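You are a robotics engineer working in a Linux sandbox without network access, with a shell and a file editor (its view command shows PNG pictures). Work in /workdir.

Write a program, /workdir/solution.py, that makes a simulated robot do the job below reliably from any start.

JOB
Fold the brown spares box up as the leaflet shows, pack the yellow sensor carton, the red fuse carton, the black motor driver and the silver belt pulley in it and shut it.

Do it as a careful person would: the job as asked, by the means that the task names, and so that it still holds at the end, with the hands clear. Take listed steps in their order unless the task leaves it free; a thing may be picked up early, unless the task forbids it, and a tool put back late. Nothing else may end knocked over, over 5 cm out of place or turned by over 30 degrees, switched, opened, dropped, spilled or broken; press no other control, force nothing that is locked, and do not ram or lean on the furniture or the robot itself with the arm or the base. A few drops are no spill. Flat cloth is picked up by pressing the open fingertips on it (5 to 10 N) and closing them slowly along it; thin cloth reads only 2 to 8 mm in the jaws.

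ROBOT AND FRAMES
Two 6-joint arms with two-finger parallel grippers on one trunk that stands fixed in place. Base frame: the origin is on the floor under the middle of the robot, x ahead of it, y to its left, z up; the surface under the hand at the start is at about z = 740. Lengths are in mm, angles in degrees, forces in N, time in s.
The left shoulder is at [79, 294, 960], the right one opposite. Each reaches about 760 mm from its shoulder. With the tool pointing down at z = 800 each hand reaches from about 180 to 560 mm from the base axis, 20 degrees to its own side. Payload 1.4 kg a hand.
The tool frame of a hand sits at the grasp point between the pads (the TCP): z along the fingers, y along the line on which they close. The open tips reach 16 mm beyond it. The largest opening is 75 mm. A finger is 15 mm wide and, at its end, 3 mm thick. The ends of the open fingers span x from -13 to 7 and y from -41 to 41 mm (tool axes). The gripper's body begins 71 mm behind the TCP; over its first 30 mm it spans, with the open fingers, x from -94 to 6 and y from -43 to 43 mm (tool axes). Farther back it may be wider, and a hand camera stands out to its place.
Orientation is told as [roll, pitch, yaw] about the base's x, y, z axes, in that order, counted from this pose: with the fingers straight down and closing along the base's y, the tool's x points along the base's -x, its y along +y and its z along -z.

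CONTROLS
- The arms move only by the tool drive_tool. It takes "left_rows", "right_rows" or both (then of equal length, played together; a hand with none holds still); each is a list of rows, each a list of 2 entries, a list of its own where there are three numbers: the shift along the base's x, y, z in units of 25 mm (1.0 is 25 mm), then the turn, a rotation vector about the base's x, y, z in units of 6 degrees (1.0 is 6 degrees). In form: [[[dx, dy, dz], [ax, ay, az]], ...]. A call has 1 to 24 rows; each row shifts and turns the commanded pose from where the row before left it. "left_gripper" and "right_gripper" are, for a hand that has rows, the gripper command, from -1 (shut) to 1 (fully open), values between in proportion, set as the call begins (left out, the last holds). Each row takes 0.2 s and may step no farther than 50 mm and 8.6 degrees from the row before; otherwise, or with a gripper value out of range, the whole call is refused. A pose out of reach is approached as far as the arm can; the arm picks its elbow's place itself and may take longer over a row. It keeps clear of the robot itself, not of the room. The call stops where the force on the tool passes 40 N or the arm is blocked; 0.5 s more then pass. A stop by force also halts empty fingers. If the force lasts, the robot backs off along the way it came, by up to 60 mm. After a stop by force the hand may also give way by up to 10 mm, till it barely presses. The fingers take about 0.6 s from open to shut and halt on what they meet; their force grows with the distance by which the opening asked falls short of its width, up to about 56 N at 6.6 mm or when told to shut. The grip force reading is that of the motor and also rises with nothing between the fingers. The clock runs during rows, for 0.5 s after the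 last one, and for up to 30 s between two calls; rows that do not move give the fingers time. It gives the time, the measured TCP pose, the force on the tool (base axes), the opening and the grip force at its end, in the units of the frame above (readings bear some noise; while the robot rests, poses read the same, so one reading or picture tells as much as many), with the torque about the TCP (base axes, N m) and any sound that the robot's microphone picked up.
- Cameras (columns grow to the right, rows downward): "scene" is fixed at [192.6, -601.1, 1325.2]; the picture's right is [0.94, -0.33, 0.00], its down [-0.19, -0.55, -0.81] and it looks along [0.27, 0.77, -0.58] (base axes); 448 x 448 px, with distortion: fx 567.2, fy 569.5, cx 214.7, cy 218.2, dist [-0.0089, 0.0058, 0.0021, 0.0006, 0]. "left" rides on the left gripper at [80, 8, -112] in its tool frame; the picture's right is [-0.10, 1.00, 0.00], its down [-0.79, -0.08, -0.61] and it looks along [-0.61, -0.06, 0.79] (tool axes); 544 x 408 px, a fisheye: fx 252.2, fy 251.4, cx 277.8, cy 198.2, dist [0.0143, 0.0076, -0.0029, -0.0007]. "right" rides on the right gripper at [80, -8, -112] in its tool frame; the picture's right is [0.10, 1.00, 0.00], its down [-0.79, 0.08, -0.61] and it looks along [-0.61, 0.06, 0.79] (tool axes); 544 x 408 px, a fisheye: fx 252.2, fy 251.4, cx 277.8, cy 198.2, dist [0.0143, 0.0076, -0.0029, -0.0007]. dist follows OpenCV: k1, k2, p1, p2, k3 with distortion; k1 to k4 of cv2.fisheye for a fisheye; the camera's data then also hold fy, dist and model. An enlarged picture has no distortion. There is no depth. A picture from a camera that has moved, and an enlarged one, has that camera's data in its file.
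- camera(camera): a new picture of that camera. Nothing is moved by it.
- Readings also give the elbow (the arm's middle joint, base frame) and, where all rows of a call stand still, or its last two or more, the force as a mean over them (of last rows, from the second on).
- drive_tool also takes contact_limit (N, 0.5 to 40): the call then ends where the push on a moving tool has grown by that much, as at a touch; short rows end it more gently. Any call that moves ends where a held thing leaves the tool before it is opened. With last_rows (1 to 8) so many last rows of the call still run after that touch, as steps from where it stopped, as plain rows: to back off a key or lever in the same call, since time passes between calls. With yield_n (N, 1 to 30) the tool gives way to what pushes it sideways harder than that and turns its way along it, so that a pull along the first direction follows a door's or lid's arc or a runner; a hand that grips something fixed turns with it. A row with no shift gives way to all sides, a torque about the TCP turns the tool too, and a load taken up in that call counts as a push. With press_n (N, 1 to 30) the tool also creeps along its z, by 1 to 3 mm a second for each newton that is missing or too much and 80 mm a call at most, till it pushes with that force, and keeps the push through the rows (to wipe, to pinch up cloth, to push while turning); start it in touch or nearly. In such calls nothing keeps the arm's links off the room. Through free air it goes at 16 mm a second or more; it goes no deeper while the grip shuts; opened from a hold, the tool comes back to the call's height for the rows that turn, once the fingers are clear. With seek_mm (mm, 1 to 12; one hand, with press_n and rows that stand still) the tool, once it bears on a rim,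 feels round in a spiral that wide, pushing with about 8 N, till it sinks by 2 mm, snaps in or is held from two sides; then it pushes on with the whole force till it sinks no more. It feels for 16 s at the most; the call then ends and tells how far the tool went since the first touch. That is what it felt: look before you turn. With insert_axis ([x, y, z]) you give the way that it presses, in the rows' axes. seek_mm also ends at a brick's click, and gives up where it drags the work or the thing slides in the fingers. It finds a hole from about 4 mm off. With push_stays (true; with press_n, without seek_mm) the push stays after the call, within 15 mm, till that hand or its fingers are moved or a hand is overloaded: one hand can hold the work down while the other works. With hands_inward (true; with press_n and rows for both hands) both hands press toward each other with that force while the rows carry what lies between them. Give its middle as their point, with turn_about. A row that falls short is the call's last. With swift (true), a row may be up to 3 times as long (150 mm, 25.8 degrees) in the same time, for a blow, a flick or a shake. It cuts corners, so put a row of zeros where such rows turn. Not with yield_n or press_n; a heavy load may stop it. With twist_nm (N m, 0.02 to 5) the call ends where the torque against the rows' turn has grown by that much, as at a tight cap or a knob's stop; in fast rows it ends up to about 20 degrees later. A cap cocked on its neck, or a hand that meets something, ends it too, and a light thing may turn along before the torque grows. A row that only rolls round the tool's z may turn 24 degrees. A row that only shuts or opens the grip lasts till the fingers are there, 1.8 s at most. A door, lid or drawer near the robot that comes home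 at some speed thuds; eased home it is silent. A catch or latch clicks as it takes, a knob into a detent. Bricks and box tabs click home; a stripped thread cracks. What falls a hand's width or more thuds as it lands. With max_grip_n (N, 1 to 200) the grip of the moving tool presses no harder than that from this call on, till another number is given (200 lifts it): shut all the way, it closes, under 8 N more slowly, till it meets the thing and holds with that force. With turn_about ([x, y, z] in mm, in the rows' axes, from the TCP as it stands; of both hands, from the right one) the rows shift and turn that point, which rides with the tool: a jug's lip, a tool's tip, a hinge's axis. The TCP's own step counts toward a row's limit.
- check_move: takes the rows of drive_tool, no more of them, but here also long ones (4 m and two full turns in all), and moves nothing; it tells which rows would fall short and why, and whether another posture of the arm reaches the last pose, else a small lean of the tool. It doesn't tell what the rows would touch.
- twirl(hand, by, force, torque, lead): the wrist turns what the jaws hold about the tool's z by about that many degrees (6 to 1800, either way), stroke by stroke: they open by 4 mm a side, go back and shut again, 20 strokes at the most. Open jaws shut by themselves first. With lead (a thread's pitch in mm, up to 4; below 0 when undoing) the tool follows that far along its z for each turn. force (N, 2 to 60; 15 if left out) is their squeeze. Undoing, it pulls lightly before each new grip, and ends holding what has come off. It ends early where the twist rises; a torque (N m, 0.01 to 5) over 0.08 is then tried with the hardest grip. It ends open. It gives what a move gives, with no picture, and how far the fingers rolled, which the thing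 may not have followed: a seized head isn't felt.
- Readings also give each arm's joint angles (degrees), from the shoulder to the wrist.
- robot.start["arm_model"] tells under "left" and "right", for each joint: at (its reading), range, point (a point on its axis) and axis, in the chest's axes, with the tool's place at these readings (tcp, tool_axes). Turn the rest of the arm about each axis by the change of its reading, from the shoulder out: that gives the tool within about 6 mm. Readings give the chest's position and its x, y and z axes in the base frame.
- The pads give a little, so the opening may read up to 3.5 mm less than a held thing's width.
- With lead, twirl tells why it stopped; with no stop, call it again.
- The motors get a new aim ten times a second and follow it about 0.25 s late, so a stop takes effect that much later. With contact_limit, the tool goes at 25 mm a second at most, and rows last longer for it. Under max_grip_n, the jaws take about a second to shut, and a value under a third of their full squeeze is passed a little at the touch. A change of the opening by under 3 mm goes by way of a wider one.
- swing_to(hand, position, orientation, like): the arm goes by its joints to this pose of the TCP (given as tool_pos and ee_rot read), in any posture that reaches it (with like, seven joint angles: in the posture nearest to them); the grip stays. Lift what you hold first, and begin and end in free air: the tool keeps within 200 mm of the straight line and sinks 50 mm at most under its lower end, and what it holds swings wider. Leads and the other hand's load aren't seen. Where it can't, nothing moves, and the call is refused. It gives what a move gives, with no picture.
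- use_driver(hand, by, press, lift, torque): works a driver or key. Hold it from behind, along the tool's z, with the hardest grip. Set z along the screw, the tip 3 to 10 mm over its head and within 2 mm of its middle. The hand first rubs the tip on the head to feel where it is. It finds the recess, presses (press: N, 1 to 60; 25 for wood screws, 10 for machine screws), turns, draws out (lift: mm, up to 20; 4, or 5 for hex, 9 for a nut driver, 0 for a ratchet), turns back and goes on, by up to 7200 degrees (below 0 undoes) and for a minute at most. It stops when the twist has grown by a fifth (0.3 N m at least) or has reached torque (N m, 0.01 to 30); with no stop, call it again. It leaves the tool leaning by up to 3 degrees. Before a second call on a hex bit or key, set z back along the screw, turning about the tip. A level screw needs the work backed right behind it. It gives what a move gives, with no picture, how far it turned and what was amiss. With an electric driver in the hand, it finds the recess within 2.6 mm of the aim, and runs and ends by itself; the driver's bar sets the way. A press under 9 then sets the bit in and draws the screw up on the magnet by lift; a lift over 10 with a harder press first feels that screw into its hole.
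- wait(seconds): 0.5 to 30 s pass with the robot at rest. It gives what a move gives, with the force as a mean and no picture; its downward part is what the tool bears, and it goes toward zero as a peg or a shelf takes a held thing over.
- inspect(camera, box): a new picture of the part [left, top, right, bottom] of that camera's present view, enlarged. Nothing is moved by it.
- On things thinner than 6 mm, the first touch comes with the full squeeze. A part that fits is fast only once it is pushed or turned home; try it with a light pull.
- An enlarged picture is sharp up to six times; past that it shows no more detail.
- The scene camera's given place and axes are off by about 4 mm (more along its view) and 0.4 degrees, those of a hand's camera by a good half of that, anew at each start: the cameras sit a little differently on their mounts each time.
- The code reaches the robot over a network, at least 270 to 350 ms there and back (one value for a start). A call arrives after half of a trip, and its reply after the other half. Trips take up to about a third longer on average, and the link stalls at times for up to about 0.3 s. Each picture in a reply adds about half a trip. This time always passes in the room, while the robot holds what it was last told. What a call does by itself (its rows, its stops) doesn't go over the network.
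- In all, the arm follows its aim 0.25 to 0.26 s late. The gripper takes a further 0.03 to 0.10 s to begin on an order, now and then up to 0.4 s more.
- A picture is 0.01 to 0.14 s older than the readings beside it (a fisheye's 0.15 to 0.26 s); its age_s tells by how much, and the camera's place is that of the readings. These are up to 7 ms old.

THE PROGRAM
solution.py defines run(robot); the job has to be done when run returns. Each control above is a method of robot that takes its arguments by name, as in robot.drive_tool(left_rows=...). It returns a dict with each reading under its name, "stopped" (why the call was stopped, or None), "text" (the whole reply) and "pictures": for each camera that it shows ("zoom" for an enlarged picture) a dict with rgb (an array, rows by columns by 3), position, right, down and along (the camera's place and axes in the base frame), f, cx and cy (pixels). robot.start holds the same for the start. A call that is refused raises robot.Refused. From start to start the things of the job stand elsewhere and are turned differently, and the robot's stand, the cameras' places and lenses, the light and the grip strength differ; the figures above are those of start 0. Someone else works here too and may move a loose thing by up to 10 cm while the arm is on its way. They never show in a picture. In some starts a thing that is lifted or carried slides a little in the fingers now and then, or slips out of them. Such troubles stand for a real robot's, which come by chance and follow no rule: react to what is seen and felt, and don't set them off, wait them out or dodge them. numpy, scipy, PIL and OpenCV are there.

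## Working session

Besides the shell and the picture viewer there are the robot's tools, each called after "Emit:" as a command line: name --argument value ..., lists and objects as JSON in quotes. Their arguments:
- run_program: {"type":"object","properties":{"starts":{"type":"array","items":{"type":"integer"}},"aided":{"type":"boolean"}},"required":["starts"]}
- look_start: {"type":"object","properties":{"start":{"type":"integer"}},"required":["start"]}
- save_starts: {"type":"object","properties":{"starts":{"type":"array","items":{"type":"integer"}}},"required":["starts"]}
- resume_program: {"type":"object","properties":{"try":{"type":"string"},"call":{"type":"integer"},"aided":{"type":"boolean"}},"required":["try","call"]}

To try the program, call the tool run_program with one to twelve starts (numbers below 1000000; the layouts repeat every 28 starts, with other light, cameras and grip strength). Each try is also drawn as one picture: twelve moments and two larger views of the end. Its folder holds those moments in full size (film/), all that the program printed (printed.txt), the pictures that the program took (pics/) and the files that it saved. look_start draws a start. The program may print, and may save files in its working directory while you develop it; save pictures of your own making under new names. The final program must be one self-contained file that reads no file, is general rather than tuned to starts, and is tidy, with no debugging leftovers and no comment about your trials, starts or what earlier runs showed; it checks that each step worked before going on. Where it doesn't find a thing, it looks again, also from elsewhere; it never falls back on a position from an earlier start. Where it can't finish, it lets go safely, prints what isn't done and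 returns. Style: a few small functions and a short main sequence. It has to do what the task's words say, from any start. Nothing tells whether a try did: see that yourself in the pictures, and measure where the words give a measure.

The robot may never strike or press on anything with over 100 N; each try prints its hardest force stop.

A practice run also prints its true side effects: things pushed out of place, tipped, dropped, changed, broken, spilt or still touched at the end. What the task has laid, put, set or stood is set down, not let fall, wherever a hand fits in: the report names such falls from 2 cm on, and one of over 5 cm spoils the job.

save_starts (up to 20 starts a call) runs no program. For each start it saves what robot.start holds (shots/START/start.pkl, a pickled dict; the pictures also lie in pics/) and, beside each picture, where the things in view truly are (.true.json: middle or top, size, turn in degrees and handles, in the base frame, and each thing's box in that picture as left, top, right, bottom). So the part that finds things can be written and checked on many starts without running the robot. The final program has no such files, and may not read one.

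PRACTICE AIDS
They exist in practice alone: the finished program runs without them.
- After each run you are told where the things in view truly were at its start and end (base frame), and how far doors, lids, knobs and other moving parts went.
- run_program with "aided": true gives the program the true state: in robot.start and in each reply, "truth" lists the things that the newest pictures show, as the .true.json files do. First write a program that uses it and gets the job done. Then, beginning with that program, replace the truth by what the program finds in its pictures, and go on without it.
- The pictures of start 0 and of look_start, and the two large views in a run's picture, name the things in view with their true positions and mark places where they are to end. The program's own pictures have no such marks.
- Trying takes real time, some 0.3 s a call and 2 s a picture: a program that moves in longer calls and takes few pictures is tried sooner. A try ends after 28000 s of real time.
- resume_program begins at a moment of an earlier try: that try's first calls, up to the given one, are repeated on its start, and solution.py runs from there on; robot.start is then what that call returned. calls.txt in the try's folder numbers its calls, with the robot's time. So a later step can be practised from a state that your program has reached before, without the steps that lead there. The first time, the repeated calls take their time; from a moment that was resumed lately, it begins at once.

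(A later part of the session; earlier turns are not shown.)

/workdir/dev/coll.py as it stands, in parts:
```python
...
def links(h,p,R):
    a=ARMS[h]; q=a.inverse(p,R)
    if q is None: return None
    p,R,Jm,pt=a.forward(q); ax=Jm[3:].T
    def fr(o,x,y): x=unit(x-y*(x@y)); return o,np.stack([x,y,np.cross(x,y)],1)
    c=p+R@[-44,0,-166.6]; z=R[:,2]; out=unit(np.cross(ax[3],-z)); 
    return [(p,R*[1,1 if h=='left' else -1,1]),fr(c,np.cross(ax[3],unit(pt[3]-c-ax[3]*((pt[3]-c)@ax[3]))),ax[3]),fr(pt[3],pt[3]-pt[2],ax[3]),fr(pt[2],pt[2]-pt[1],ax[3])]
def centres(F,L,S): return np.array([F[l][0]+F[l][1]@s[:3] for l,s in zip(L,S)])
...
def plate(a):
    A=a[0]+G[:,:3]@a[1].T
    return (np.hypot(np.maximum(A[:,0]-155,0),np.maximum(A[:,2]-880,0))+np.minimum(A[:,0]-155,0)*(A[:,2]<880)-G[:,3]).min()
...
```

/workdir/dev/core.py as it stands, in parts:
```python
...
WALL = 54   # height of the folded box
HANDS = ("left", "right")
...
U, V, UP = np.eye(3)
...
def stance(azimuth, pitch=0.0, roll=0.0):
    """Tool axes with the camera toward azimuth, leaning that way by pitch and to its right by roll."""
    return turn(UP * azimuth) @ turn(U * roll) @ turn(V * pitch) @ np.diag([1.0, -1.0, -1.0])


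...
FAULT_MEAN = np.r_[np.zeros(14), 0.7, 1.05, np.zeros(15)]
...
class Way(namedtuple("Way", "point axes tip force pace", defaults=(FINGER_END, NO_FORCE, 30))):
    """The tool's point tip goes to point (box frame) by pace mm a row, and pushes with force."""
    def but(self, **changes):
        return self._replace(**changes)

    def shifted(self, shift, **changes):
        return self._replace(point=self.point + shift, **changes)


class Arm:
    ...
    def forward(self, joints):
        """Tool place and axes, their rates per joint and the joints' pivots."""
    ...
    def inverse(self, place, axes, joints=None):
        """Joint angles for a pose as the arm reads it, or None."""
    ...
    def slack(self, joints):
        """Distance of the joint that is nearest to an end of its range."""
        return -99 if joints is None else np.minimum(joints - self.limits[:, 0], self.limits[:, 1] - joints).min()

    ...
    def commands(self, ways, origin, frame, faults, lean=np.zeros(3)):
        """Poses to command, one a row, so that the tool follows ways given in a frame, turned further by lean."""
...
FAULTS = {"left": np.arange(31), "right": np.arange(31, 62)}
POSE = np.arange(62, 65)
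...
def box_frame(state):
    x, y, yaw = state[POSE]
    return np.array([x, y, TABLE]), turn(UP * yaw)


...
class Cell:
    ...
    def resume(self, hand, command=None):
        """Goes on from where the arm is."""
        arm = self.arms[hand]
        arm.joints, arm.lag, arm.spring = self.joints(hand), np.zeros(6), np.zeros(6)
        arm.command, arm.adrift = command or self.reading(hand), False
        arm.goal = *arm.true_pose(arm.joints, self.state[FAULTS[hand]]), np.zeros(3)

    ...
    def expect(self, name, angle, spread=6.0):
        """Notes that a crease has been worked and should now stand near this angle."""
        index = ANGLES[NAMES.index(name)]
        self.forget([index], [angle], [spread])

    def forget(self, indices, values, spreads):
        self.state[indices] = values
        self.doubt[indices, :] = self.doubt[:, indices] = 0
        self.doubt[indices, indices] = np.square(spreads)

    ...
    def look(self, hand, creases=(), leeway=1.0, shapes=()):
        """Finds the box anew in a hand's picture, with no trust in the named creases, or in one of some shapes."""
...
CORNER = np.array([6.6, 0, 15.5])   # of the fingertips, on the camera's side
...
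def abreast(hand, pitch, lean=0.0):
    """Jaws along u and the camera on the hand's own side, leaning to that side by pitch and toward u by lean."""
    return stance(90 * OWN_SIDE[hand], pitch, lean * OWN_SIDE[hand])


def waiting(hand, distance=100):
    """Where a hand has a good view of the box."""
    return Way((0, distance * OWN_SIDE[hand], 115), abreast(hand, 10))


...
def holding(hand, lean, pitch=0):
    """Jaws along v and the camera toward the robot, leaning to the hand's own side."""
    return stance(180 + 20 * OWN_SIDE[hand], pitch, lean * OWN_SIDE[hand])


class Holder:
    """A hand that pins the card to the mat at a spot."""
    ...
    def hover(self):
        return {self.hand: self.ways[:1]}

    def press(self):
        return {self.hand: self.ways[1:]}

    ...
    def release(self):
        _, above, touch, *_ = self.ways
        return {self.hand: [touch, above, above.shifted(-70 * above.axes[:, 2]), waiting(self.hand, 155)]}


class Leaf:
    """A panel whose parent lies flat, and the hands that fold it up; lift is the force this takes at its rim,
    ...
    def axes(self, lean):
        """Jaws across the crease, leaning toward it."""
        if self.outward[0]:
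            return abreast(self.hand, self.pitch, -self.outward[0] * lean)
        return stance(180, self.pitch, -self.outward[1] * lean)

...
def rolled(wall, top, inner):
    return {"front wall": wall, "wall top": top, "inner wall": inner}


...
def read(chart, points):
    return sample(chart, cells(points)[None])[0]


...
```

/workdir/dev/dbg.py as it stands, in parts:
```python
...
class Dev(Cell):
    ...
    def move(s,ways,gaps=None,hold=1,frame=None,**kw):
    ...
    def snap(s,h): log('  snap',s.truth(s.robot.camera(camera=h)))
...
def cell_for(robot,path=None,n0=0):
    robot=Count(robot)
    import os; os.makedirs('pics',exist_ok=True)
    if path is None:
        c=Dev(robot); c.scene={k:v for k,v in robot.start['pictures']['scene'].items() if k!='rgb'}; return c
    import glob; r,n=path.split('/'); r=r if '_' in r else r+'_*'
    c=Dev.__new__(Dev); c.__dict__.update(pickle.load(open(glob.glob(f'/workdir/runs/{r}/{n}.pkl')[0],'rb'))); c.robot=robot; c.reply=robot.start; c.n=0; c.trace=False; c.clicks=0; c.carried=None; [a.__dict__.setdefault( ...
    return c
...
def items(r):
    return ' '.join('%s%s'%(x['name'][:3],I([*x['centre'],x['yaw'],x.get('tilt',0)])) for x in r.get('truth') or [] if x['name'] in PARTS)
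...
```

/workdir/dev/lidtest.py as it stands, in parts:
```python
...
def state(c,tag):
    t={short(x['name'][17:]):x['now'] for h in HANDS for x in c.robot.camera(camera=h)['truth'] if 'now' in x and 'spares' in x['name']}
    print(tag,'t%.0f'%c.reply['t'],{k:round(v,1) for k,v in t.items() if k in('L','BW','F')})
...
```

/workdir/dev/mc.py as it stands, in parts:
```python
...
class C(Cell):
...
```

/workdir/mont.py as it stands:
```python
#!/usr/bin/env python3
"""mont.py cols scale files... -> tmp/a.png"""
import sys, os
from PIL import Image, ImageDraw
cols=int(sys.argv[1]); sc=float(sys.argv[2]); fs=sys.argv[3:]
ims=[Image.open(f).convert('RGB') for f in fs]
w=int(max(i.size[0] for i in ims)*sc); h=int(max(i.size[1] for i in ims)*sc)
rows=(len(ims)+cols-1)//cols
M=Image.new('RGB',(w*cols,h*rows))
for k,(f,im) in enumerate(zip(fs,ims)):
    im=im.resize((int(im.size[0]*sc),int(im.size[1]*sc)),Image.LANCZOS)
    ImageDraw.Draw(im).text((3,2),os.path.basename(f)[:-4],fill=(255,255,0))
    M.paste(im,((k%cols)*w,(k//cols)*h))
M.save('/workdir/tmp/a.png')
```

View /workdir/tmp/a.png

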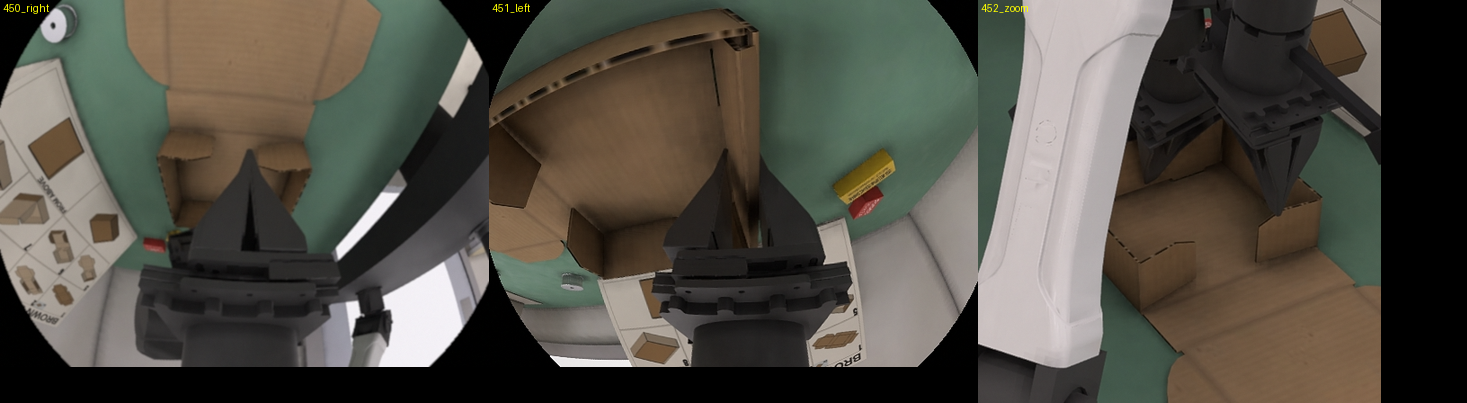

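```bash
cd /workdir; cat dev/coll.py; cat tmp/mcs.py; cat dev/mc.py | head -80; grep -h "WT=" runs/11[1-8]*/log.txt runs/09*/log.txt | grep -E "l\(0,(4[0-9]|15[0-9]|75|7[0-9])," | cut -c1-150 | tail -60
```

```text
import pickle,numpy as np
from core import *
_st=pickle.load(open('/workdir/shots/9/start.pkl','rb')); ARMS={h:Arm(h,_st) for h in HANDS}
def links(h,p,R):
    a=ARMS[h]; q=a.inverse(p,R)
    if q is None: return None
    p,R,Jm,pt=a.forward(q); ax=Jm[3:].T
    def fr(o,x,y): x=unit(x-y*(x@y)); return o,np.stack([x,y,np.cross(x,y)],1)
    c=p+R@[-44,0,-166.6]; z=R[:,2]; out=unit(np.cross(ax[3],-z)); 
    return [(p,R*[1,1 if h=='left' else -1,1]),fr(c,np.cross(ax[3],unit(pt[3]-c-ax[3]*((pt[3]-c)@ax[3]))),ax[3]),fr(pt[3],pt[3]-pt[2],ax[3]),fr(pt[2],pt[2]-pt[1],ax[3])]
def centres(F,L,S): return np.array([F[l][0]+F[l][1]@s[:3] for l,s in zip(L,S)])
try: L_,S_=pickle.load(open('/workdir/dev/spheres.pkl','rb'))
except Exception: pass
def clearance(a,b):
    A,B=centres(links('left',*a),L_,S_),centres(links('right',*b),L_,S_)
    d=np.linalg.norm(A[:,None]-B,axis=-1)-S_[:,3][:,None]-S_[:,3]; k=np.unravel_index(d.argmin(),d.shape)
    return d.min(),k
G=np.array([(6,43,-71,0),(6,-43,-71,0),(-94,43,-71,0),(-94,-43,-71,0),(6,43,-101,0),(6,-43,-101,0),(-94,43,-101,0),(-94,-43,-101,0),(-44,0,-130,30),(-44,0,-160,30),(85,8,-120,18),(0,0,10,7),(-20,0,-30,15)],float)
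def plate(a):
    A=a[0]+G[:,:3]@a[1].T
    return (np.hypot(np.maximum(A[:,0]-155,0),np.maximum(A[:,2]-880,0))+np.minimum(A[:,0]-155,0)*(A[:,2]<880)-G[:,3]).min()
class Dry(Cell):
    """runs the actions without a robot and notes the least clearances"""
    def __init__(s,pose):
        class R: start=_st
        Cell.__init__(s,R); s.state[POSE]=pose; s.notes=[]; s.gaps=dict.fromkeys(HANDS,75)
        for h,y in (('left',200),('right',-140)):
            a=s.arms[h]; a.command=np.array([330,y,880.]),abreast(h,10); a.joints=a.inverse(*a.command); a.goal=*a.command,np.zeros(3)
    def look(s,h,creases=(),leeway=0,shapes=()):
        for n in creases: s.expect(n,(-38 if len(creases)>1 else 25 if s.angle(n)<0 and ('near' in n) else 72) if n.endswith(" ear") else 45 if "wall" in n else 90)
        class V: agreeing=100
        return V
    def gap(s,h): return s.gaps[h]
    def pause(s,*a): pass
    dwell=0
    def zoom(s,*a): pass
    def keep(s,*a): pass
    def snap(s,*a): pass
    def tip(s,h,tip=(0,0,15.5),frame=None):
        p,R,_=s.arms[h].goal; o,F=frame or box_frame(s.state); return (p+R@tip-o)@F
    def miss(s,h,w,frame=None): return np.zeros(3)
    clicks=0
    def move(s,ways,gaps=None,hold=1,frame=None,**kw):
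        frame=frame or box_frame(s.state); P={}; sl=99
        for h in HANDS:
            a=s.arms[h]; p,R=a.command; P[h]=[(p,R)]
            P[h]+=within_rows(a.command,a.commands(ways.get(h,[]),*frame,s.state[FAULTS[h]])); a.command=P[h][-1]
            if len(P[h])>1: sl=min([sl]+[a.slack(a.inverse(*x)) for x in P[h][1::3]])
        n=max(map(len,P.values())); c=[]
        for i in list(range(1,n,2))+[n-1]:
            x=[P[h][min(i,len(P[h])-1)] for h in HANDS]; k=clearance(*x); c.append((k[0],min(map(plate,x)),*k[1]))
        g=[s.arms[h].goal[:2] for h in HANDS]; c=np.array(c)
        k=clearance(*g); k=(k[0],*k[1]) if k[0]<c[:,0].min() else c[c[:,0].argmin(),[0,2,3]]; s.notes.append((k[0],c[:,1].min(),sl,n,k[1],k[2]))
POSES=[(350,70,0),(325,70,0),(395,50,0),(340,50,-10),(340,90,10),(330,130,30)]
def dry(name,f,poses=POSES[:1]+POSES[2:]):
    out=[]
    for p in poses:
        c=Dry(p)
        try: f(c); N=np.array(c.notes); out.append('%3.0f@%d(%d,%d) %3.0f@%d %2.0f'%(N[:,0].min(),N[:,0].argmin(),*N[N[:,0].argmin(),4:],N[:,1].min(),N[:,1].argmin(),N[:,2].min()))
        except Trouble as e: out.append('REACH@%d %s'%(len(c.notes),str(e).split()[1]))
    print('%-22s'%name,' | '.join(out))
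import sys,time,os; os.environ['OPENBLAS_NUM_THREADS']='1'; sys.path.insert(0,'dev')
from mc import *
import coll
from multiprocessing import Pool
np.set_printoptions(precision=1,suppress=True,linewidth=200)
steps=eval(sys.argv[1]); N=int(sys.argv[2])
def one(seed):
    rec,bad=sample(seed,steps); d={}; cache={}
    def cen(h,x):
        k=(h,x[0].tobytes())
        if k not in cache: cache[k]=coll.centres(coll.links(h,*x),coll.L_,coll.S_)
        return cache[k]
    def cl(p):
        D=np.linalg.norm(cen('left',p[0])[:,None]-cen('right',p[1]),axis=-1)-coll.S_[:,3][:,None]-coll.S_[:,3]; return (D.min(),*np.unravel_index(D.argmin(),D.shape))
    for tag,where,i,cmd,meas,_ in rec:
        d.setdefault((tag[:10],where),[]).append((cl(cmd),cl(meas),min(map(coll.plate,cmd))))
    return {k:[min(x[j] for x in v) for j in range(3)] for k,v in d.items()},bad
with Pool(2) as p: res=p.map(one,range(N))
keys=list(dict.fromkeys(k for d,_ in res for k in d))
for k in keys:
    v=[d[k] for d,_ in res if k in d]; a,b,c=[sorted(x[j] for x in v) for j in range(3)]
    if a[0][0]<22 or b[0][0]<8 or c[0]<18: print(*k,'cmd %.0f/%.0f (%d,%d) meas %.0f/%.0f (%d,%d) plate %.0f/%.0f'%(a[0][0],a[len(a)//2][0],*a[0][1:],b[0][0],b[len(b)//2][0],*b[0][1:],c[0],c[len(c)//2]))
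print([b for _,x in res for b in x])
"""dry runs of the folding steps with drawn poses and faults; gives the commanded pose pairs"""
import sys,pickle,glob,numpy as np
sys.path.insert(0,'/workdir/dev')
import core as m
from core import *
st=pickle.load(open('/workdir/shots/9/start.pkl','rb'))
KNOWN=[pickle.load(open(f,'rb'))['state'][:62] for f in sorted(glob.glob('/workdir/runs/*/k7.pkl'))]
KNOWN=[k for k in KNOWN if len(k)==62]
class R:
    start=st
    class Refused(Exception): pass
class Vw: agreeing=100
class C(Cell):
    def __init__(s,faults):
        Cell.__init__(s,R); s.state[:62]=faults; s.gaps=dict.fromkeys(HANDS,75); s.rec=[]; s.tag=''; s.k=0
        for h,y in (('left',200),('right',-140)):
            a=s.arms[h]; a.command=np.array([330,y,880.]),abreast(h,10); a.joints=a.inverse(*a.command); a.goal=*a.command,np.zeros(3)
    def look(s,h,creases=(),leeway=1,shapes=()):
        for n in creases: s.expect(n,(-38 if len(creases)>1 else 25 if s.angle(n)<0 and ('near' in n) else 72) if n.endswith(" ear") else 23 if n=='back wall' else 45 if "wall" in n else 90)
        if shapes: s.expect('front wall',90)
        return Vw
    def joints(s,h): return s.arms[h].joints if s.arms[h].joints is not None else Cell.joints(s,h)
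    def gap(s,h): return max(s.gaps[h],30)
    def pause(s,t): pass
    def obstacle(s,p): return None
    def reading(s,h): return s.arms[h].forward(s.joints(h))[:2]
    def tip(s,h,tip=FINGER_END,frame=None):
        p,Q,_=s.arms[h].goal; o,F=frame or box_frame(s.state); return (p+Q@tip-o)@F
    def drive(s,paths,gaps,hold,options):
        s.gaps.update(gaps); s.k+=1
        f=sys._getframe(2); f=f.f_back if f.f_code.co_name=='travel' else f
        P={h:[s.arms[h].command]+within_rows(s.arms[h].command,paths.get(h,[])) for h in HANDS}; n=max(map(len,P.values()))
        for i in range(1,n): s.rec.append((s.tag,'%s:%d'%(f.f_code.co_name,f.f_lineno),i,[P[h][min(i,len(P[h])-1)] for h in HANDS],[P[h][min(i,len(P[h])-1)] if h in paths else s.reading(h) for h in HANDS],s.state[POSE].copy()))
        for h in HANDS: s.arms[h].command=P[h][-1]
        return {}
def sample(seed,steps=range(14),pose=None,faults=None,wide=1.6):
    rng=np.random.default_rng(seed)
    if faults is None: faults=KNOWN[rng.integers(len(KNOWN))]+rng.normal(size=62)*np.r_[FAULT_SPREAD,FAULT_SPREAD]*0.3
    c=C(faults); bad=[]
    for k,(name,stage,f,*a) in enumerate(job(None)):
        if 8<=k<=12 or k not in steps: continue
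        stage=stage or Stage((398,45,0),(12,15,3),[])
        c.state[POSE]=pose if pose is not None else stage.ideal+rng.uniform(-wide,wide,3)*[1,1,.6]*stage.leeway+rng.uniform(-5,5,3)*[1,1,0]; c.tag=name
        if k==13:
            for n in NAMES: c.expect(n,0 if n in('lid','back wall') else 90)
        try: stand_by(c); f(c,*a)
        except Trouble as e: bad.append((name,c.state[POSE].round(),str(e)))
    return c.rec,bad
t480 l(0,76,76)e(-2,-7,4) g40 b0.5 r(0,-32,3)e(-1,2,-1) b0.9 IW=9 WT=50 FW=71 NFE=87
t491 l(0,44,56)e(-3,-4,0) g50 b0.8 WT=76 IW=14 FW=91 NFE=97 FFE=98 FS=87
t493 l(0,47,30)e(-5,-3,-4) g35 b0.6 WT=98 IW=41 NFE=90 FFE=92 NS=90 FS=90
t505 l(0,75,16)e(2,-8,1) g8.7 (410,52,743,-1,1) IW=108 WT=72 FS=88
t508 l(0,78,7)e(0,-5,6) g18 b1.0 IW=101 WT=79
t962 l(0,73,28)e(0,2,0) g8.7 b0.9 (404,102,741,4,0) WT=82 F=84 yel(420,136,753,4,0) red(444,82,753,-176,0) bla(378,73,752,-170,0) sil(356,126,753,-161
t552 l(0,158,68)e(-1,-22,-3) b0.5 IW=14 WT=55 FW=12
t565 l(0,76,76)e(-1,-8,4) g40 b0.4 r(0,-32,3)e(-6,3,-1) b0.9 IW=9 WT=52 FW=70 NFE=88
t575 l(0,44,56)e(-3,-7,0) g50 b0.9 WT=76 IW=11 FW=90 FFE=90 NFE=92
t577 l(0,47,30)e(-2,-3,2) g26 b1.0 WT=98 IW=43 NS=90
t589 l(0,75,16)e(3,-10,2) g8.5 (414,48,742,0,0) IW=111 WT=69
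t593 l(0,78,7)e(1,-8,7) g17 b1.1 IW=100 WT=80
t592 l(0,155,115)e(-4,16,46) r(0,-155,115)e(28,168,-89) (343,51,741,15,0) FS=0 FBE=0 FFE=0 FW=0 WT=-0 IW=0 NS=0 yel(492,367,750,-179,0) red(406,366,75
t394 l(0,158,67)e(0,-17,-6) b0.5 IW=15 WT=50 FW=10
t406 l(0,76,76)e(-5,-4,4) g40 b0.6 r(0,-32,3)e(-3,1,-1) b0.9 IW=11 WT=56 FW=64 NFE=86
t417 l(0,44,56)e(-2,-4,-3) g50 b0.7 WT=82 IW=10 FW=90 FFE=90 NFE=93
t419 l(0,47,30)e(-1,-8,4) g36 b1.0 WT=98 IW=27 NFE=90
t430 l(0,75,16)e(4,-9,3) g8.7 (400,44,741,-2,0) IW=110 WT=70
t434 l(0,78,7)e(7,-15,11) g15 b1.1 (405,42,741,-1,0) IW=100 WT=80
t604 l(0,158,67)e(6,-24,-3) b0.4 IW=14 WT=56 FW=12
t617 l(0,76,76)e(-3,-5,5) g40 b0.6 r(0,-32,3)e(-5,5,0) b0.9 IW=9 WT=53 FW=68 NFE=87
t628 l(0,44,56)e(-2,-4,0) g50 b0.9 WT=77 IW=13 FW=91 FFE=98 NFE=97 FS=87
t629 l(0,47,30)e(-2,-6,3) g36 b1.0 WT=98 IW=29 FFE=93 NFE=90 NS=90 FS=90
t641 l(0,75,16)e(4,-9,2) g8.6 (405,40,743,-1,1) IW=108 WT=72 FS=88
t645 l(0,78,7)e(1,-7,7) g18 b1.1 IW=100 WT=80
t647 l(0,73,10)e(0,-2,-1) g9.1 (403,46,744,-1,2) WT=82 BW=2
t689 l(0,158,66)e(5,-24,-2) b0.4 IW=14 WT=56 FW=11
t702 l(0,76,76)e(3,-5,5) g40 b0.6 r(0,-32,3)e(-2,1,2) b1.0 IW=8 WT=46 FW=72 NS=87 FFE=88 NFE=88
t712 l(0,44,56)e(-2,-6,0) g50 b0.9 WT=74 IW=11 FW=90 FFE=90 NFE=93
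t714 l(0,47,30)e(-3,-10,3) g35 b1.0 WT=98 IW=24 NFE=90 NS=90
t727 l(0,75,16)e(3,-11,4) g8.3 (402,47,742,-1,1) IW=111 WT=69
t730 l(0,78,7)e(0,-12,6) g16 b1.1 IW=101 WT=80
t732 l(0,73,10)e(-1,0,-2) g9.7 (400,56,743,0,1) WT=82
t594 l(0,158,67)e(4,-37,-5) b0.2 WT=19
t607 l(0,76,76)e(-4,-3,4) g40 b0.7 r(0,-32,3)e(0,4,0) b0.9 IW=12 WT=65 FW=57 NS=87 NFE=86
t618 l(0,44,56)e(-3,-7,0) g50 b0.8 WT=78 IW=13 FW=89 FFE=96 NFE=92 FS=87
t619 l(0,47,30)e(-2,-7,2) g36 b0.9 WT=98 IW=30 FFE=93 NFE=90 FS=90 NS=90
t630 l(0,75,16)e(3,-8,-3) g8.3 (396,50,742,2,1) IW=113 WT=67 FS=88
t634 l(0,78,7)e(-1,-3,3) g19 b1.0 IW=101 WT=80
t425 l(0,158,67)e(-2,-20,-5) b0.5 IW=14 WT=52 FW=11
t438 l(0,76,76)e(-3,-6,5) g40 b0.5 r(0,-32,3)e(-1,3,2) b0.9 IW=9 WT=50 FW=70 NFE=87
t448 l(0,44,56)e(-1,-6,-2) g50 b0.7 WT=80 IW=11 FW=90 FFE=90 NFE=92
t450 l(0,47,30)e(-1,-7,3) g36 b1.0 WT=98 IW=26 NS=90
t462 l(0,75,16)e(4,-10,4) g8.6 (395,48,742,-1,1) IW=110 WT=70
t466 l(0,78,7)e(1,-8,10) g16 b1.1 IW=100 WT=80
t857 l(0,73,28)e(1,1,-1) g8.5 b0.8 (390,58,741,-1,0) WT=82 F=84 yel(413,84,753,-1,0) red(424,33,753,179,0) sil(350,83,753,-145,0)
t409 l(0,158,66)e(-2,-20,-2) b0.5 IW=15 WT=50 FW=13
t422 l(0,76,76)e(-4,-6,7) g40 b0.6 r(0,-32,3)e(-4,0,1) b0.9 IW=11 WT=53 FW=66 NS=87 NFE=87
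t432 l(0,44,56)e(-2,-7,3) g50 b1.0 WT=72 IW=12 FW=91 FFE=98 NFE=93 FS=86
t434 l(0,47,30)e(-2,-8,5) g36 b1.1 WT=98 IW=24 FFE=93 NS=90 FS=90
t444 l(0,75,16)e(2,-9,6) g8.6 (403,46,743,-2,1) IW=108 WT=72 FS=88
t447 l(0,78,7)e(1,-9,10) g16 b1.1 IW=101 WT=80
t890 r(0,-137,200)e(2,3,6) g2.2 b0.5 l(0,73,28)e(0,0,1) g8.8 b1.0 (402,44,744,-1,2) WT=82 F=34 L=9 yel(424,73,754,-1,2) red(430,22,756,3,2) bla(373,18
t547 l(0,158,66)e(1,-17,-5) b0.5 IW=14 WT=52 FW=9
t561 l(0,76,76)e(-3,-5,5) g40 b0.6 r(0,-32,3)e(-5,0,1) b1.0 IW=10 WT=56 FW=65
t571 l(0,44,56)e(-1,-8,0) g50 b0.8 (389,81,741,1,0) WT=76 IW=13 FW=89 FFE=96 NFE=91 FS=87
t573 l(0,47,30)e(-1,-7,0) g35 b0.8 WT=98 IW=31 FFE=92 FS=90
t583 l(0,75,16)e(5,-8,3) g8.6 (393,73,742,0,1) IW=109 WT=72 FS=88
t587 l(0,78,7)e(2,-6,9) g17 b1.1 IW=101 WT=80
t589 l(0,73,10)e(0,1,-1) g8.9 (389,81,744,0,2) IW=99 WT=82
```

```bash
cd /workdir && cat > tmp/two.py <<'E'
import sys,os; os.environ['OPENBLAS_NUM_THREADS']='1'; sys.path.insert(0,'dev')
from mc import *
import coll
from itertools import product
poses=[(388,25,0),(412,70,0),(412,25,0),(388,70,0)]
def hand(h,way):
    out=[]
    for p in poses:
        c=C(np.r_[FAULT_MEAN,FAULT_MEAN]); c.state[POSE]=p; a=c.arms[h]
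        try: cmd=a.commands([way.but(pace=500)],*box_frame(c.state),c.state[FAULTS[h]])[-1]
        except Trouble: return None
        meas=a.forward(a.joints)[:2]
        try: out.append(([coll.centres(coll.links(h,*x),coll.L_,coll.S_) for x in (cmd,meas)],min(a.slack(a.joints),a.slack(a.inverse(*cmd,a.joints))),coll.plate(cmd)))
        except TypeError: return None
    return out if min(o[1] for o in out)>8 and min(o[2] for o in out)>12 else None
L={(u,p,l):hand('left',Way((u,75,16),stance(180,p,l),CORNER)) for u in (-50,-25,0,25,50) for p in (0,15,25) for l in (0,)}
Rr={(u,az,p,r):hand('right',Way((u,66,55),stance(az,p,r),CORNER,-18*UP)) for u in (-65,65) for az in (-180,-150,-120,-90,-60,160,135) for p in (0,20,35,45) for r in (-40,-25,-12,0,15)}
res=[]
S=coll.S_[:,3]
for (a,x),(b,y) in product(L.items(),Rr.items()):
    if x and y and abs(a[0]-b[0])>50:
        cl=[min((np.linalg.norm(p[0][j][:,None]-q[0][j],axis=-1)-S[:,None]-S).min() for p,q in zip(x,y)) for j in (0,1)]
        tilt=np.degrees(np.arccos(-stance(*b[1:])[2,2]))
        res.append((round(min(cl)),a,b,round(tilt),np.round(cl),round(min(o[1] for o in y))))
res.sort(key=lambda r:-r[0])
for t in (60,42,32):
    print(t); [print(*r) for r in [r for r in res if r[3]<=t][:7]]
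print('left as now'); [print(*r) for r in [r for r in res if r[1]==(0,15,0)][:10]]
E
time python tmp/two.py
```

```text
60
47 (-50, 25, 0) (65, -120, 45, -40) 57 [81. 47.] 19
37 (50, 0, 0) (-65, 160, 0, -40) 40 [66. 37.] 45
33 (50, 0, 0) (-65, -120, 45, -40) 57 [66. 33.] 44
31 (50, 0, 0) (-65, -120, 45, -25) 50 [53. 31.] 54
31 (50, 0, 0) (-65, -120, 45, 15) 47 [63. 31.] 52
31 (50, 15, 0) (-65, 160, 0, -40) 40 [70. 31.] 45
30 (-50, 15, 0) (65, -120, 45, -40) 57 [64. 30.] 19
42
37 (50, 0, 0) (-65, 160, 0, -40) 40 [66. 37.] 45
31 (50, 15, 0) (-65, 160, 0, -40) 40 [70. 31.] 45
28 (25, 15, 0) (-65, 160, 0, -40) 40 [65. 28.] 45
27 (50, 25, 0) (-65, 160, 0, -40) 40 [68. 27.] 45
26 (50, 0, 0) (-65, -90, 35, 15) 38 [31. 26.] 59
25 (0, 15, 0) (-65, 160, 0, -40) 40 [54. 25.] 45
25 (25, 0, 0) (-65, 160, 0, -40) 40 [66. 25.] 45
32
20 (50, 0, 0) (-65, 135, 0, -25) 25 [32. 20.] 19
19 (50, 0, 0) (-65, -90, 20, 15) 25 [19. 20.] 43
18 (50, 15, 0) (-65, 135, 0, -25) 25 [32. 18.] 19
17 (50, 0, 0) (-65, 160, 0, -25) 25 [20. 17.] 46
15 (50, 15, 0) (-65, -60, 0, 15) 15 [33. 15.] 25
9 (50, 0, 0) (-65, -150, 20, -25) 32 [ 9. 10.] 48
8 (50, 0, 0) (-65, -120, 20, 15) 25 [35.  8.] 30
left as now
25 (0, 15, 0) (-65, 160, 0, -40) 40 [54. 25.] 45
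19 (0, 15, 0) (65, -120, 45, -40) 57 [50. 19.] 19
16 (0, 15, 0) (65, -180, 20, -40) 44 [20. 16.] 42
12 (0, 15, 0) (65, 160, 0, -40) 40 [33. 12.] 33
10 (0, 15, 0) (65, -150, 35, -40) 51 [38. 10.] 41
9 (0, 15, 0) (65, -180, 35, -40) 51 [25.  9.] 59
8 (0, 15, 0) (-65, -90, 45, 15) 47 [9. 8.] 50
8 (0, 15, 0) (65, -150, 45, -40) 57 [37.  8.] 56
7 (0, 15, 0) (-65, -120, 45, 15) 47 [7. 9.] 52
5 (0, 15, 0) (-65, -60, 0, 15) 15 [14.  5.] 25
real	0m39.705s
user	0m38.942s
sys	0m0.050s
```

```bash
cd /workdir && cat > dev/tamp.py <<'E'
from dbg import *
def setup(robot):
    c=cell_for(robot,'118/k3')
    c.forget(POSE,[400,40,-1],[5,5,2])
    for n,a in {**rolled(90,65,115),'far front ear':90,'near front ear':90,'far side':89,'near side':89}.items(): c.expect(n,a,2)
    for h in HANDS: c.resume(h)
    a=c.arms['left']; leaf=Leaf("front wall","left",None,105.3,2.3,7.3,15)
    def astride(v,height,lean,down=0): return Way((0,v,height),leaf.axes(lean),CORNER,-down*UP,3)
    a.command=a.commands([astride(75,12,8,12),astride(78,7,18,17)],*box_frame(c.state),c.state[FAULTS['left']])[-1]
    c.move({'left':[astride(73,10,4)]},hold=0)
    return c,astride
def test(robot,vs,grip=12,force=20):
    c,astride=setup(robot)
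    c.move({'left':[astride(73,16,0,3)]},{'left':0},hold=2,max_grip_n=grip)
    for v in vs:
        h=Holder('right',-58,v,holding('right',38),force,WALL+2)
        c.move(h.hover(),{'right':0})
        c.look('right',leeway=10)
        c.move({'right':h.ways[1:3]})
        c.move({'right':h.ways[3:4]})
        c.move({'right':h.ways[4:]},hold=2); c.snap('left')
        c.move({'right':h.ways[2::-1]})
        if c.clicks>=2: break
    c.move({'right':[waiting('right',155)]})
E
cat > solution.py <<'E'
import sys; sys.path.insert(0,'/workdir/dev')
from tamp import *
def run(robot): test(robot,[77,62,74,65,71,68])
E
```

```text
(no output)
```

Emit:
resume_program --try "117_start26" --call 400 --aided true

```text
start 26: the program ran to its end; ended at 678 s after 85 calls; force stops 0; side effects: spares box front is still touched; spares box inner is still touched; picture: runs/120_start26/film.png
truly, at the start (base frame, mm): brown spares box middle [337.0, 22.0, 741.0], turned 163.0 degrees; yellow sensor carton middle [505.0, 258.0, 750.0], turned -53.0 degrees; brown spares box inside top [337.0, 20.0, 743.0], turned 163.0 degrees; red fuse carton middle [547.0, 163.0, 750.0], turned -76.0 degrees; black motor driver middle [511.0, -3.0, 749.0], turned -82.0 degrees; silver belt pulley middle [545.0, -115.0, 750.0], turned 52.0 degrees; brown spares box back wall middle [307.0, -76.0, 741.0], turned to -0.0 degrees (shut 90.0, open 0.0); brown spares box right back ear middle [202.0, -43.0, 741.0], turned to 0.0 degrees (shut 90.0, open 0.0); brown spares box lid middle [278.0, -168.0, 741.0], turned to 0.0 degrees (shut 90.0, open 0.0); brown spares box right lid wing middle [182.0, -142.0, 741.0], turned to 0.0 degrees (shut 90.0, open 0.0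); brown spares box right front ear middle [263.0, 152.0, 741.0], turned to -0.0 degrees (shut 90.0, open 0.0); brown spares box right side middle [232.0, 54.0, 741.0], turned to -0.0 degrees (shut 90.0, open 0.0); brown spares box left back ear middle [411.0, -108.0, 741.0], turned to 0.0 degrees (shut 90.0, open 0.0); brown spares box left lid wing middle [371.0, -201.0, 741.0], turned to 0.0 degrees (shut 90.0, open 0.0); brown spares box wall top middle [376.0, 147.0, 741.0], turned to -0.0 degrees (shut 90.0, open 0.0); brown spares box inner wall middle [385.0, 174.0, 741.0], turned to -0.0 degrees (shut 90.0, open 0.0)
truly, at the end (base frame, mm): brown spares box middle [383.0, 52.0, 746.0], turned 177.0 degrees; yellow sensor carton middle [505.0, 258.0, 750.0], turned -53.0 degrees; brown spares box inside top [383.0, 50.0, 747.0], turned 177.0 degrees; red fuse carton middle [585.0, 293.0, 750.0], turned -3.0 degrees; black motor driver middle [311.0, 368.0, 749.0], turned 2.0 degrees; silver belt pulley middle [596.0, -191.0, 750.0], turned 51.0 degrees; brown spares box front wall middle [385.0, 128.0, 771.0], turned to 90.5 degrees (shut 90.0, open 0.0); brown spares box inner wall middle [385.0, 122.0, 775.0], turned to 118.9 degrees (shut 90.0, open 0.0); brown spares box wall top middle [384.0, 125.0, 798.0], turned to 60.6 degrees (shut 90.0, open 0.0); brown spares box left front ear middle [440.0, 122.0, 775.0], turned to 90.0 degrees (shut 90.0, open 0.0); brown spares box right front ear middle [329.0, 127.0, 769.0], turned to 90.0 degrees (shut 90.0, open 0.0); brown spares box left side middle [466.0, 48.0, 776.0], turned to 88.0 degrees (shut 90.0, open 0.0); brown spares box right side middle [297.0, 55.0, 767.0], turned to 87.9 degrees (shut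 90.0, open 0.0); brown spares box lid middle [374.0, -147.0, 747.0], turned to -0.1 degrees (shut 90.0, open 0.0); brown spares box back wall middle [378.0, -51.0, 746.0], turned to 0.4 degrees (shut 90.0, open 0.0); brown spares box left back ear middle [435.0, -22.0, 775.0], turned to 93.1 degrees (shut 90.0, open 0.0)
truly, parts that move: brown spares box back wall turns from 90 (shut) to 0 (open) degrees: -0 at the start, -0 to 1.3 on the way, 0.4 at the end; brown spares box right back ear turns from 90 (shut) to 0 (open) degrees: 0 at the start, 0 to 101.5 on the way, 101.2 at the end; brown spares box lid turns from 90 (shut) to 0 (open) degrees: 0 at the start, -0.1 to 0.2 on the way, -0.1 at the end; brown spares box right lid wing turns from 90 (shut) to 0 (open) degrees: 0 at the start, 0 to 1.3 on the way, 1.3 at the end; brown spares box right front ear turns from 90 (shut) to 0 (open) degrees: -0 at the start, -0 to 90 on the way, 90 at the end; brown spares box right side turns from 90 (shut) to 0 (open) degrees: -0 at the start, -0 to 88.1 on the way, 87.9 at the end; brown spares box left back ear turns from 90 (shut) to 0 (open) degrees: 0 at the start, 0 to 93.2 on the way, 93.1 at the end; brown spares box left lid wing turns from 90 (shut) to 0 (open) degrees: 0 at the start, 0 to 0 on the way, 0 at the end
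```

```bash
cd /workdir; cut -c1-220 runs/120_start26/log.txt; ./mont.py 3 0.9 $(ls runs/120_start26/pics/*_left.png | tail -6)
```

```text
t596 l(0,73,10)e(-6,-1,-3) g10 (396,48,744,-2,2) FW=90 IW=120 WT=60 FFE=90 NFE=90 FS=88 red(585,293,750,-3,0) bla(311,368,749,2,0) sil(596,-191,750,51,0)
t598 l(0,73,16)e(-10,3,-10) g9 b-0.4 (392,52,743,-1,1)
t602 r(-58,77,91)e(2,-4,0) 
 L1 r 193 (388,46,-3) FW=92 WT=65 IW=115 FS=90 FFE=90 FBE=94 NS=87 NFE=87 NBE=102
OBSTACLE other arm
t606 r(-58,77,56)e(3,-3,10) (394,57,743,-1,1)
t608 r(-58,77,56)e(-13,-49,-47) b0.3 (392,55,743,-1,1)
t610 r(-58,77,56)e(-14,-55,-53) b0.3 (390,54,743,-2,1)
  snap 
OBSTACLE other arm
t613 r(-58,77,91)e(10,-2,4) (391,56,744,-1,1)
t615 r(-58,62,91)e(4,-1,3) 
 L2 r 211 (388,50,-3)
t618 r(-58,62,56)e(3,-4,7) 
t620 r(-58,62,56)e(-16,-48,-47) b0.2 (389,55,744,-2,2)
t622 r(-58,62,56)e(-15,-52,-52) b0.3 
  snap 
t625 r(-58,62,91)e(7,-4,4) 
OBSTACLE other arm
t627 r(-58,74,91)e(2,-6,6) 
 L3 r 192 (380,49,-3)
OBSTACLE other arm
t630 r(-58,74,56)e(0,-5,2) 
t632 r(-58,74,56)e(-13,-48,-45) b0.3 (387,53,745,-2,2)
t634 r(-58,74,56)e(-11,-55,-51) b0.3 
  snap 
OBSTACLE other arm
t638 r(-58,74,91)e(6,-3,3) (384,53,745,-3,2)
t639 r(-58,65,91)e(2,-4,-2) 
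 L4 r 193 (379,49,-4)
t642 r(-58,65,56)e(2,-4,5) 
t644 r(-58,65,56)e(-13,-47,-47) b0.3 
t646 r(-58,65,56)e(-11,-51,-51) b0.4 
  snap 
t649 r(-58,65,91)e(8,-3,4) 
OBSTACLE other arm
t651 r(-58,71,91)e(2,-7,2) 
 L5 r 201 (375,49,-4)
t654 r(-58,71,56)e(-3,-2,4) 
t656 r(-58,71,56)e(-13,-37,-42) b0.3 
t658 r(-58,71,56)e(-14,-37,-42) b0.5 
  snap 
OBSTACLE other arm
t662 r(-58,71,91)e(2,0,4) 
t663 r(-58,68,91)e(-1,-3,0) 
 L6 r 176 (376,50,-4)
t666 r(-58,68,56)e(-2,-4,3) 
t668 r(-58,68,56)e(-14,-40,-42) b0.3 
t670 r(-58,68,56)e(-12,-45,-48) b0.4 (382,52,745,-2,3)
  snap 
t673 r(-58,68,91)e(4,-3,0) 
t678 r(0,-155,115)e(-1,0,-2) 
```

```bash
cd /workdir && python - <<'E'
s=open('tmp/two.py').read()
s=s.replace("for u in (-50,-25,0,25,50) for p in (0,15,25)","for u in (35,48) for p in (-8,0,8)")
s=s.replace("Way((u,66,55),stance(az,p,r),CORNER,-18*UP)) for u in (-65,65) for az in (-180,-150,-120,-90,-60,160,135) for p in (0,20,35,45) for r in (-40,-25,-12,0,15)","Way((u,64,53),stance(az,p,r),CORNER,22*stance(az,p,r)[:,2])) for u in (-60,) for az in (-100,-90,-75,-60) for p in (5,12,20) for r in (10,16,22)")
s=s.replace("for t in (60,42,32)","for t in (60,25,21)")
open('tmp/two.py','w').write(s)
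E
python tmp/two.py
```

```text
60
25 (35, -8, 0) (-60, -60, 20, 22) 29 [30. 25.] 51
23 (48, 0, 0) (-60, -75, 20, 22) 29 [39. 23.] 55
22 (48, 0, 0) (-60, -90, 20, 22) 29 [32. 22.] 50
21 (48, 0, 0) (-60, -60, 12, 22) 25 [34. 21.] 51
21 (48, 0, 0) (-60, -60, 20, 22) 29 [32. 21.] 51
20 (48, 0, 0) (-60, -75, 12, 22) 25 [38. 20.] 45
19 (48, 0, 0) (-60, -60, 5, 22) 23 [41. 19.] 44
25
21 (48, 0, 0) (-60, -60, 12, 22) 25 [34. 21.] 51
20 (48, 0, 0) (-60, -75, 12, 22) 25 [38. 20.] 45
19 (48, 0, 0) (-60, -60, 5, 22) 23 [41. 19.] 44
18 (48, 0, 0) (-60, -100, 20, 16) 25 [21. 18.] 41
17 (48, 0, 0) (-60, -90, 20, 16) 25 [29. 17.] 44
14 (35, -8, 0) (-60, -60, 20, 16) 25 [14. 14.] 48
14 (48, 0, 0) (-60, -75, 20, 16) 25 [25. 14.] 47
21
14 (48, 0, 0) (-60, -60, 5, 16) 17 [33. 14.] 34
11 (48, 0, 0) (-60, -75, 5, 16) 17 [32. 11.] 24
11 (48, 0, 0) (-60, -60, 12, 16) 20 [22. 11.] 41
10 (48, 0, 0) (-60, -100, 12, 16) 20 [21. 10.] 23
10 (48, 0, 0) (-60, -90, 12, 16) 20 [30. 10.] 29
10 (48, 0, 0) (-60, -75, 12, 16) 20 [28. 10.] 37
8 (48, 0, 0) (-60, -90, 5, 16) 17 [20.  8.] 11
left as now
```

```bash
cd /workdir && cat >> dev/tamp.py <<'E'
def test(robot,vs,grip=12,force=24):
    c,astride=setup(robot)
    hold=Way((38,73,24),stance(180),CORNER,pace=6)
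    c.move({'left':[hold.shifted(-6*V)]},{'left':26},hold=2,max_grip_n=200)
    c.move({'left':[hold]},{'left':0},hold=3)
    c.move({'left':[hold.but(force=-3*UP)]},{'left':0},hold=2,max_grip_n=grip)
    axes=stance(-75,12,21); along=axes[:,2]
    for v in vs:
        touch=Way(np.array([-60,v,WALL]),axes,CORNER,pace=5)
        c.move({'right':[touch.shifted(-70*along-40*V,pace=30),touch.shifted(-20*along,pace=15)]},{'right':0},hold=2)
        c.look('right',leeway=10)
        c.move({'right':[touch.shifted(-15*along),touch]})
        c.move({'right':[touch.but(force=force/2*along)]})
        c.move({'right':[touch.but(force=force*along)]},hold=2); c.snap('left')
        c.move({'right':[touch,touch.shifted(-20*along)]})
        if c.clicks>=2: break
    c.move({'right':[touch.shifted(-70*along-40*V,pace=30),waiting('right',155)]})
E
cat > solution.py <<'E'
import sys; sys.path.insert(0,'/workdir/dev')
from tamp import *
def run(robot): test(robot,[76,54,72,58,68,62,65])
E
```

```text
(no output)
```

Emit:
resume_program --try "117_start26" --call 400 --aided true

```text
start 26: the program crashed; ended at 623 s after 28 calls; force stops 0; side effects: spares box front is still touched; spares box inner is still touched; picture: runs/121_start26/film.png
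truly, at the start (base frame, mm): brown spares box middle [337.0, 22.0, 741.0], turned 163.0 degrees; yellow sensor carton middle [505.0, 258.0, 750.0], turned -53.0 degrees; brown spares box inside top [337.0, 20.0, 743.0], turned 163.0 degrees; red fuse carton middle [547.0, 163.0, 750.0], turned -76.0 degrees; black motor driver middle [511.0, -3.0, 749.0], turned -82.0 degrees; silver belt pulley middle [545.0, -115.0, 750.0], turned 52.0 degrees; brown spares box back wall middle [307.0, -76.0, 741.0], turned to -0.0 degrees (shut 90.0, open 0.0); brown spares box right back ear middle [202.0, -43.0, 741.0], turned to 0.0 degrees (shut 90.0, open 0.0); brown spares box lid middle [278.0, -168.0, 741.0], turned to 0.0 degrees (shut 90.0, open 0.0); brown spares box right lid wing middle [182.0, -142.0, 741.0], turned to 0.0 degrees (shut 90.0, open 0.0); brown spares box right front ear middle [263.0, 152.0, 741.0], turned to -0.0 degrees (shut 90.0, open 0.0); brown spares box right side middle [232.0, 54.0, 741.0], turned to -0.0 degrees (shut 90.0, open 0.0); brown spares box left back ear middle [411.0, -108.0, 741.0], turned to 0.0 degrees (shut 90.0, open 0.0); brown spares box left lid wing middle [371.0, -201.0, 741.0], turned to 0.0 degrees (shut 90.0, open 0.0); brown spares box wall top middle [376.0, 147.0, 741.0], turned to -0.0 degrees (shut 90.0, open 0.0); brown spares box inner wall middle [385.0, 174.0, 741.0], turned to -0.0 degrees (shut 90.0, open 0.0)
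truly, at the end (base frame, mm): brown spares box middle [445.0, 59.0, 749.0], turned 179.0 degrees; yellow sensor carton middle [505.0, 258.0, 750.0], turned -53.0 degrees; brown spares box inside top [446.0, 57.0, 751.0], turned 179.0 degrees; red fuse carton middle [585.0, 293.0, 750.0], turned -3.0 degrees; black motor driver middle [311.0, 368.0, 749.0], turned 2.0 degrees; silver belt pulley middle [596.0, -191.0, 750.0], turned 51.0 degrees; brown spares box front wall middle [449.0, 135.0, 774.0], turned to 90.5 degrees (shut 90.0, open 0.0); brown spares box inner wall middle [449.0, 129.0, 778.0], turned to 119.2 degrees (shut 90.0, open 0.0); brown spares box wall top middle [451.0, 132.0, 801.0], turned to 60.3 degrees (shut 90.0, open 0.0); brown spares box right front ear middle [394.0, 133.0, 780.0], turned to 90.0 degrees (shut 90.0, open 0.0); brown spares box right side middle [363.0, 60.0, 782.0], turned to 88.0 degrees (shut 90.0, open 0.0); brown spares box left side middle [532.0, 57.0, 767.0], turned to 88.0 degrees (shut 90.0, open 0.0); brown spares box right back ear middle [390.0, -8.0, 781.0], turned to 101.1 degrees (shut 90.0, open 0.0); brown spares box left back ear middle [503.0, -14.0, 771.0], turned to 93.2 degrees (shut 90.0, open 0.0); brown spares box back wall middle [444.0, -43.0, 750.0], turned to 0.9 degrees (shut 90.0, open 0.0); brown spares box right lid wing middle [344.0, -142.0, 761.0], turned to 0.8 degrees (shut 90.0, open 0.0)
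truly, parts that move: brown spares box back wall turns from 90 (shut) to 0 (open) degrees: -0 at the start, -1.7 to 2.3 on the way, 0.9 at the end; brown spares box right back ear turns from 90 (shut) to 0 (open) degrees: 0 at the start, 0 to 101.5 on the way, 101.1 at the end; brown spares box lid turns from 90 (shut) to 0 (open) degrees: 0 at the start, -0.8 to 1.7 on the way, -0.8 at the end; brown spares box right lid wing turns from 90 (shut) to 0 (open) degrees: 0 at the start, 0 to 0.8 on the way, 0.8 at the end; brown spares box right front ear turns from 90 (shut) to 0 (open) degrees: -0 at the start, -0 to 90 on the way, 90 at the end; brown spares box right side turns from 90 (shut) to 0 (open) degrees: -0 at the start, -0 to 88.1 on the way, 88 at the end; brown spares box left back ear turns from 90 (shut) to 0 (open) degrees: 0 at the start, 0 to 93.2 on the way, 93.2 at the end; brown spares box left lid wing turns from 90 (shut) to 0 (open) degrees: 0 at the start, 0 to 0 on the way, 0 at the end
Traceback (most recent call last):
  File "solution.py", line 3, in run
    def run(robot): test(robot,[76,54,72,58,68,62,65])
                    ~~~~^^^^^^^^^^^^^^^^^^^^^^^^^^^^^^
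  File "/workdir/dev/tamp.py", line 34, in test
    c.move({'right':[touch.shifted(-70*along-40*V,pace=30),touch.shifted(-20*along,pace=15)]},{'right':0},hold=2)
    ~~~~~~^^^^^^^^^^^^^^^^^^^^^^^^^^^^^^^^^^^^^^^^^^^^^^^^^^^^^^^^^^^^^^^^^^^^^^^^^^^^^^^^^^^^^^^^^^^^^^^^^^^^^^^
  File "/workdir/dev/dbg.py", line 32, in move
    try: Cell.move(s,ways,gaps,hold,frame,**kw)
         ~~~~~~~~~^^^^^^^^^^^^^^^^^^^^^^^^^^^^^
  File "/workdir/dev/core.py", line 556, in move
    paths, hold = self.drive(paths, gaps, hold, options), 0
                  ~~~~~~~~~~^^^^^^^^^^^^^^^^^^^^^^^^^^^^
  File "/workdir/dev/dbg.py", line 41, in drive
    try: r=Cell.drive(s,paths,*a)
           ~~~~~~~~~~^^^^^^^^^^^^
  File "/workdir/dev/core.py", line 582, in drive
    raise Trouble("a move fell short")
core.Trouble: a move fell short
```

```bash
cd /workdir; cut -c1-220 runs/121_start26/log.txt; ./mont.py 3 0.9 $(ls runs/121_start26/pics/*_left.png | tail -6)
```

```text
t596 l(0,73,10)e(-5,-1,-3) g10 (396,48,744,-2,1) FW=90 IW=119 WT=60 FFE=90 NFE=90 FS=88 red(585,293,750,-3,0) bla(311,368,749,2,0) sil(596,-191,750,51,0)
t599 l(38,67,24)e(-4,-2,4) g26 (434,51,754,-3,5) IW=109 WT=50
t601 l(38,73,24)e(-5,0,0) g8.6 (435,50,756,-1,1) IW=120 WT=59
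t603 l(38,73,24)e(-3,0,-3) g8.6 b0.6 (437,50,753,-1,1)
OBSTACLE other arm
t607 r(-66,70,72)e(4,-4,8) 
 L1 r 86 (426,49,-2) FW=89 WT=65 IW=115 FS=89 FFE=90 NS=88 NFE=90 NBE=102
t611 r(-60,76,54)e(-10,-8,14) (462,59,751,-3,6)
t614 r(-60,76,54)e(-8,-4,-1) b1.0 (470,62,750,-3,6)
OBSTACLE other arm
t616 r(-60,76,54)e(-3,-4,-20) b0.7 (478,62,746,-3,2) BW=2
  snap 
t620 r(-66,70,72)e(-10,-11,-14) (449,63,748,-1,4)
OBSTACLE other arm
OBSTACLE other arm
OBSTACLE other arm
OBSTACLE other arm
OBSTACLE other arm
SHORT call 352 ['right hand out of reach, approached as far as the arm can: row 1 (row 1: the arm would meet the other arm; short by 6.0 mm and 1.0 degrees)']
    left q0 (21,55,72,53,92,20) q (22,55,71,54,92,21) pos (452,132,772) F (3,1,1)
    right q0 (61,48,76,34,94,-42) q (60,42,82,30,94,-42) pos (355,120,843) F (4,5,0)
   rows right (354,138,839)(61,46,75,33,95,-42) (355,122,851)(59,40,85,26,92,-43) (351,102,863)(58,33,93,22,91,-43) (347,82,875)(56,27,101,18,89,-44) (343,62,887)(55,21,108,16,87,-45) (346,78,872)(56,25,105,15,88,-43) (3
TROUBLE a move fell short ['right hand out of reach, approached as far as the arm can: row 1 (row 1: the arm would meet the other arm; short by 6.0 mm and 1.0 degrees)']
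```

```bash
cd /workdir && cat >> dev/tamp.py <<'E'
def test(robot,variants):
    c,astride=setup(robot); hand='left'
    holder=Holder("right",0,-32,abreast("right",36),18)
    for z,squeeze in variants:
        log('VARIANT',z,squeeze)
        c.move({hand:[astride(67,12,6,3)],**holder.hover()},{hand:30},hold=2,max_grip_n=200)
        c.move(holder.press())
        c.move({hand:[astride(69,z,0)]},{hand:22},hold=2)
        c.move({hand:[astride(73,z,0)]},{hand:0},hold=3,max_grip_n=squeeze)
        c.move({hand:[astride(73,z,0,3)],**holder.release()}); c.snap('left')
        for lean,down in (8,10),(16,14),(24,17):
            c.move({hand:[astride(73,z-2,lean,down)]},hold=2)
        c.snap('left')
        c.move({hand:[astride(73,z-4,4)]},hold=0)
        if c.clicks>=2: break
E
cat > solution.py <<'E'
import sys; sys.path.insert(0,'/workdir/dev')
from tamp import *
def run(robot): test(robot,[(28,200),(42,25),(35,200),(42,200)])
E
```

```text
(no output)
```

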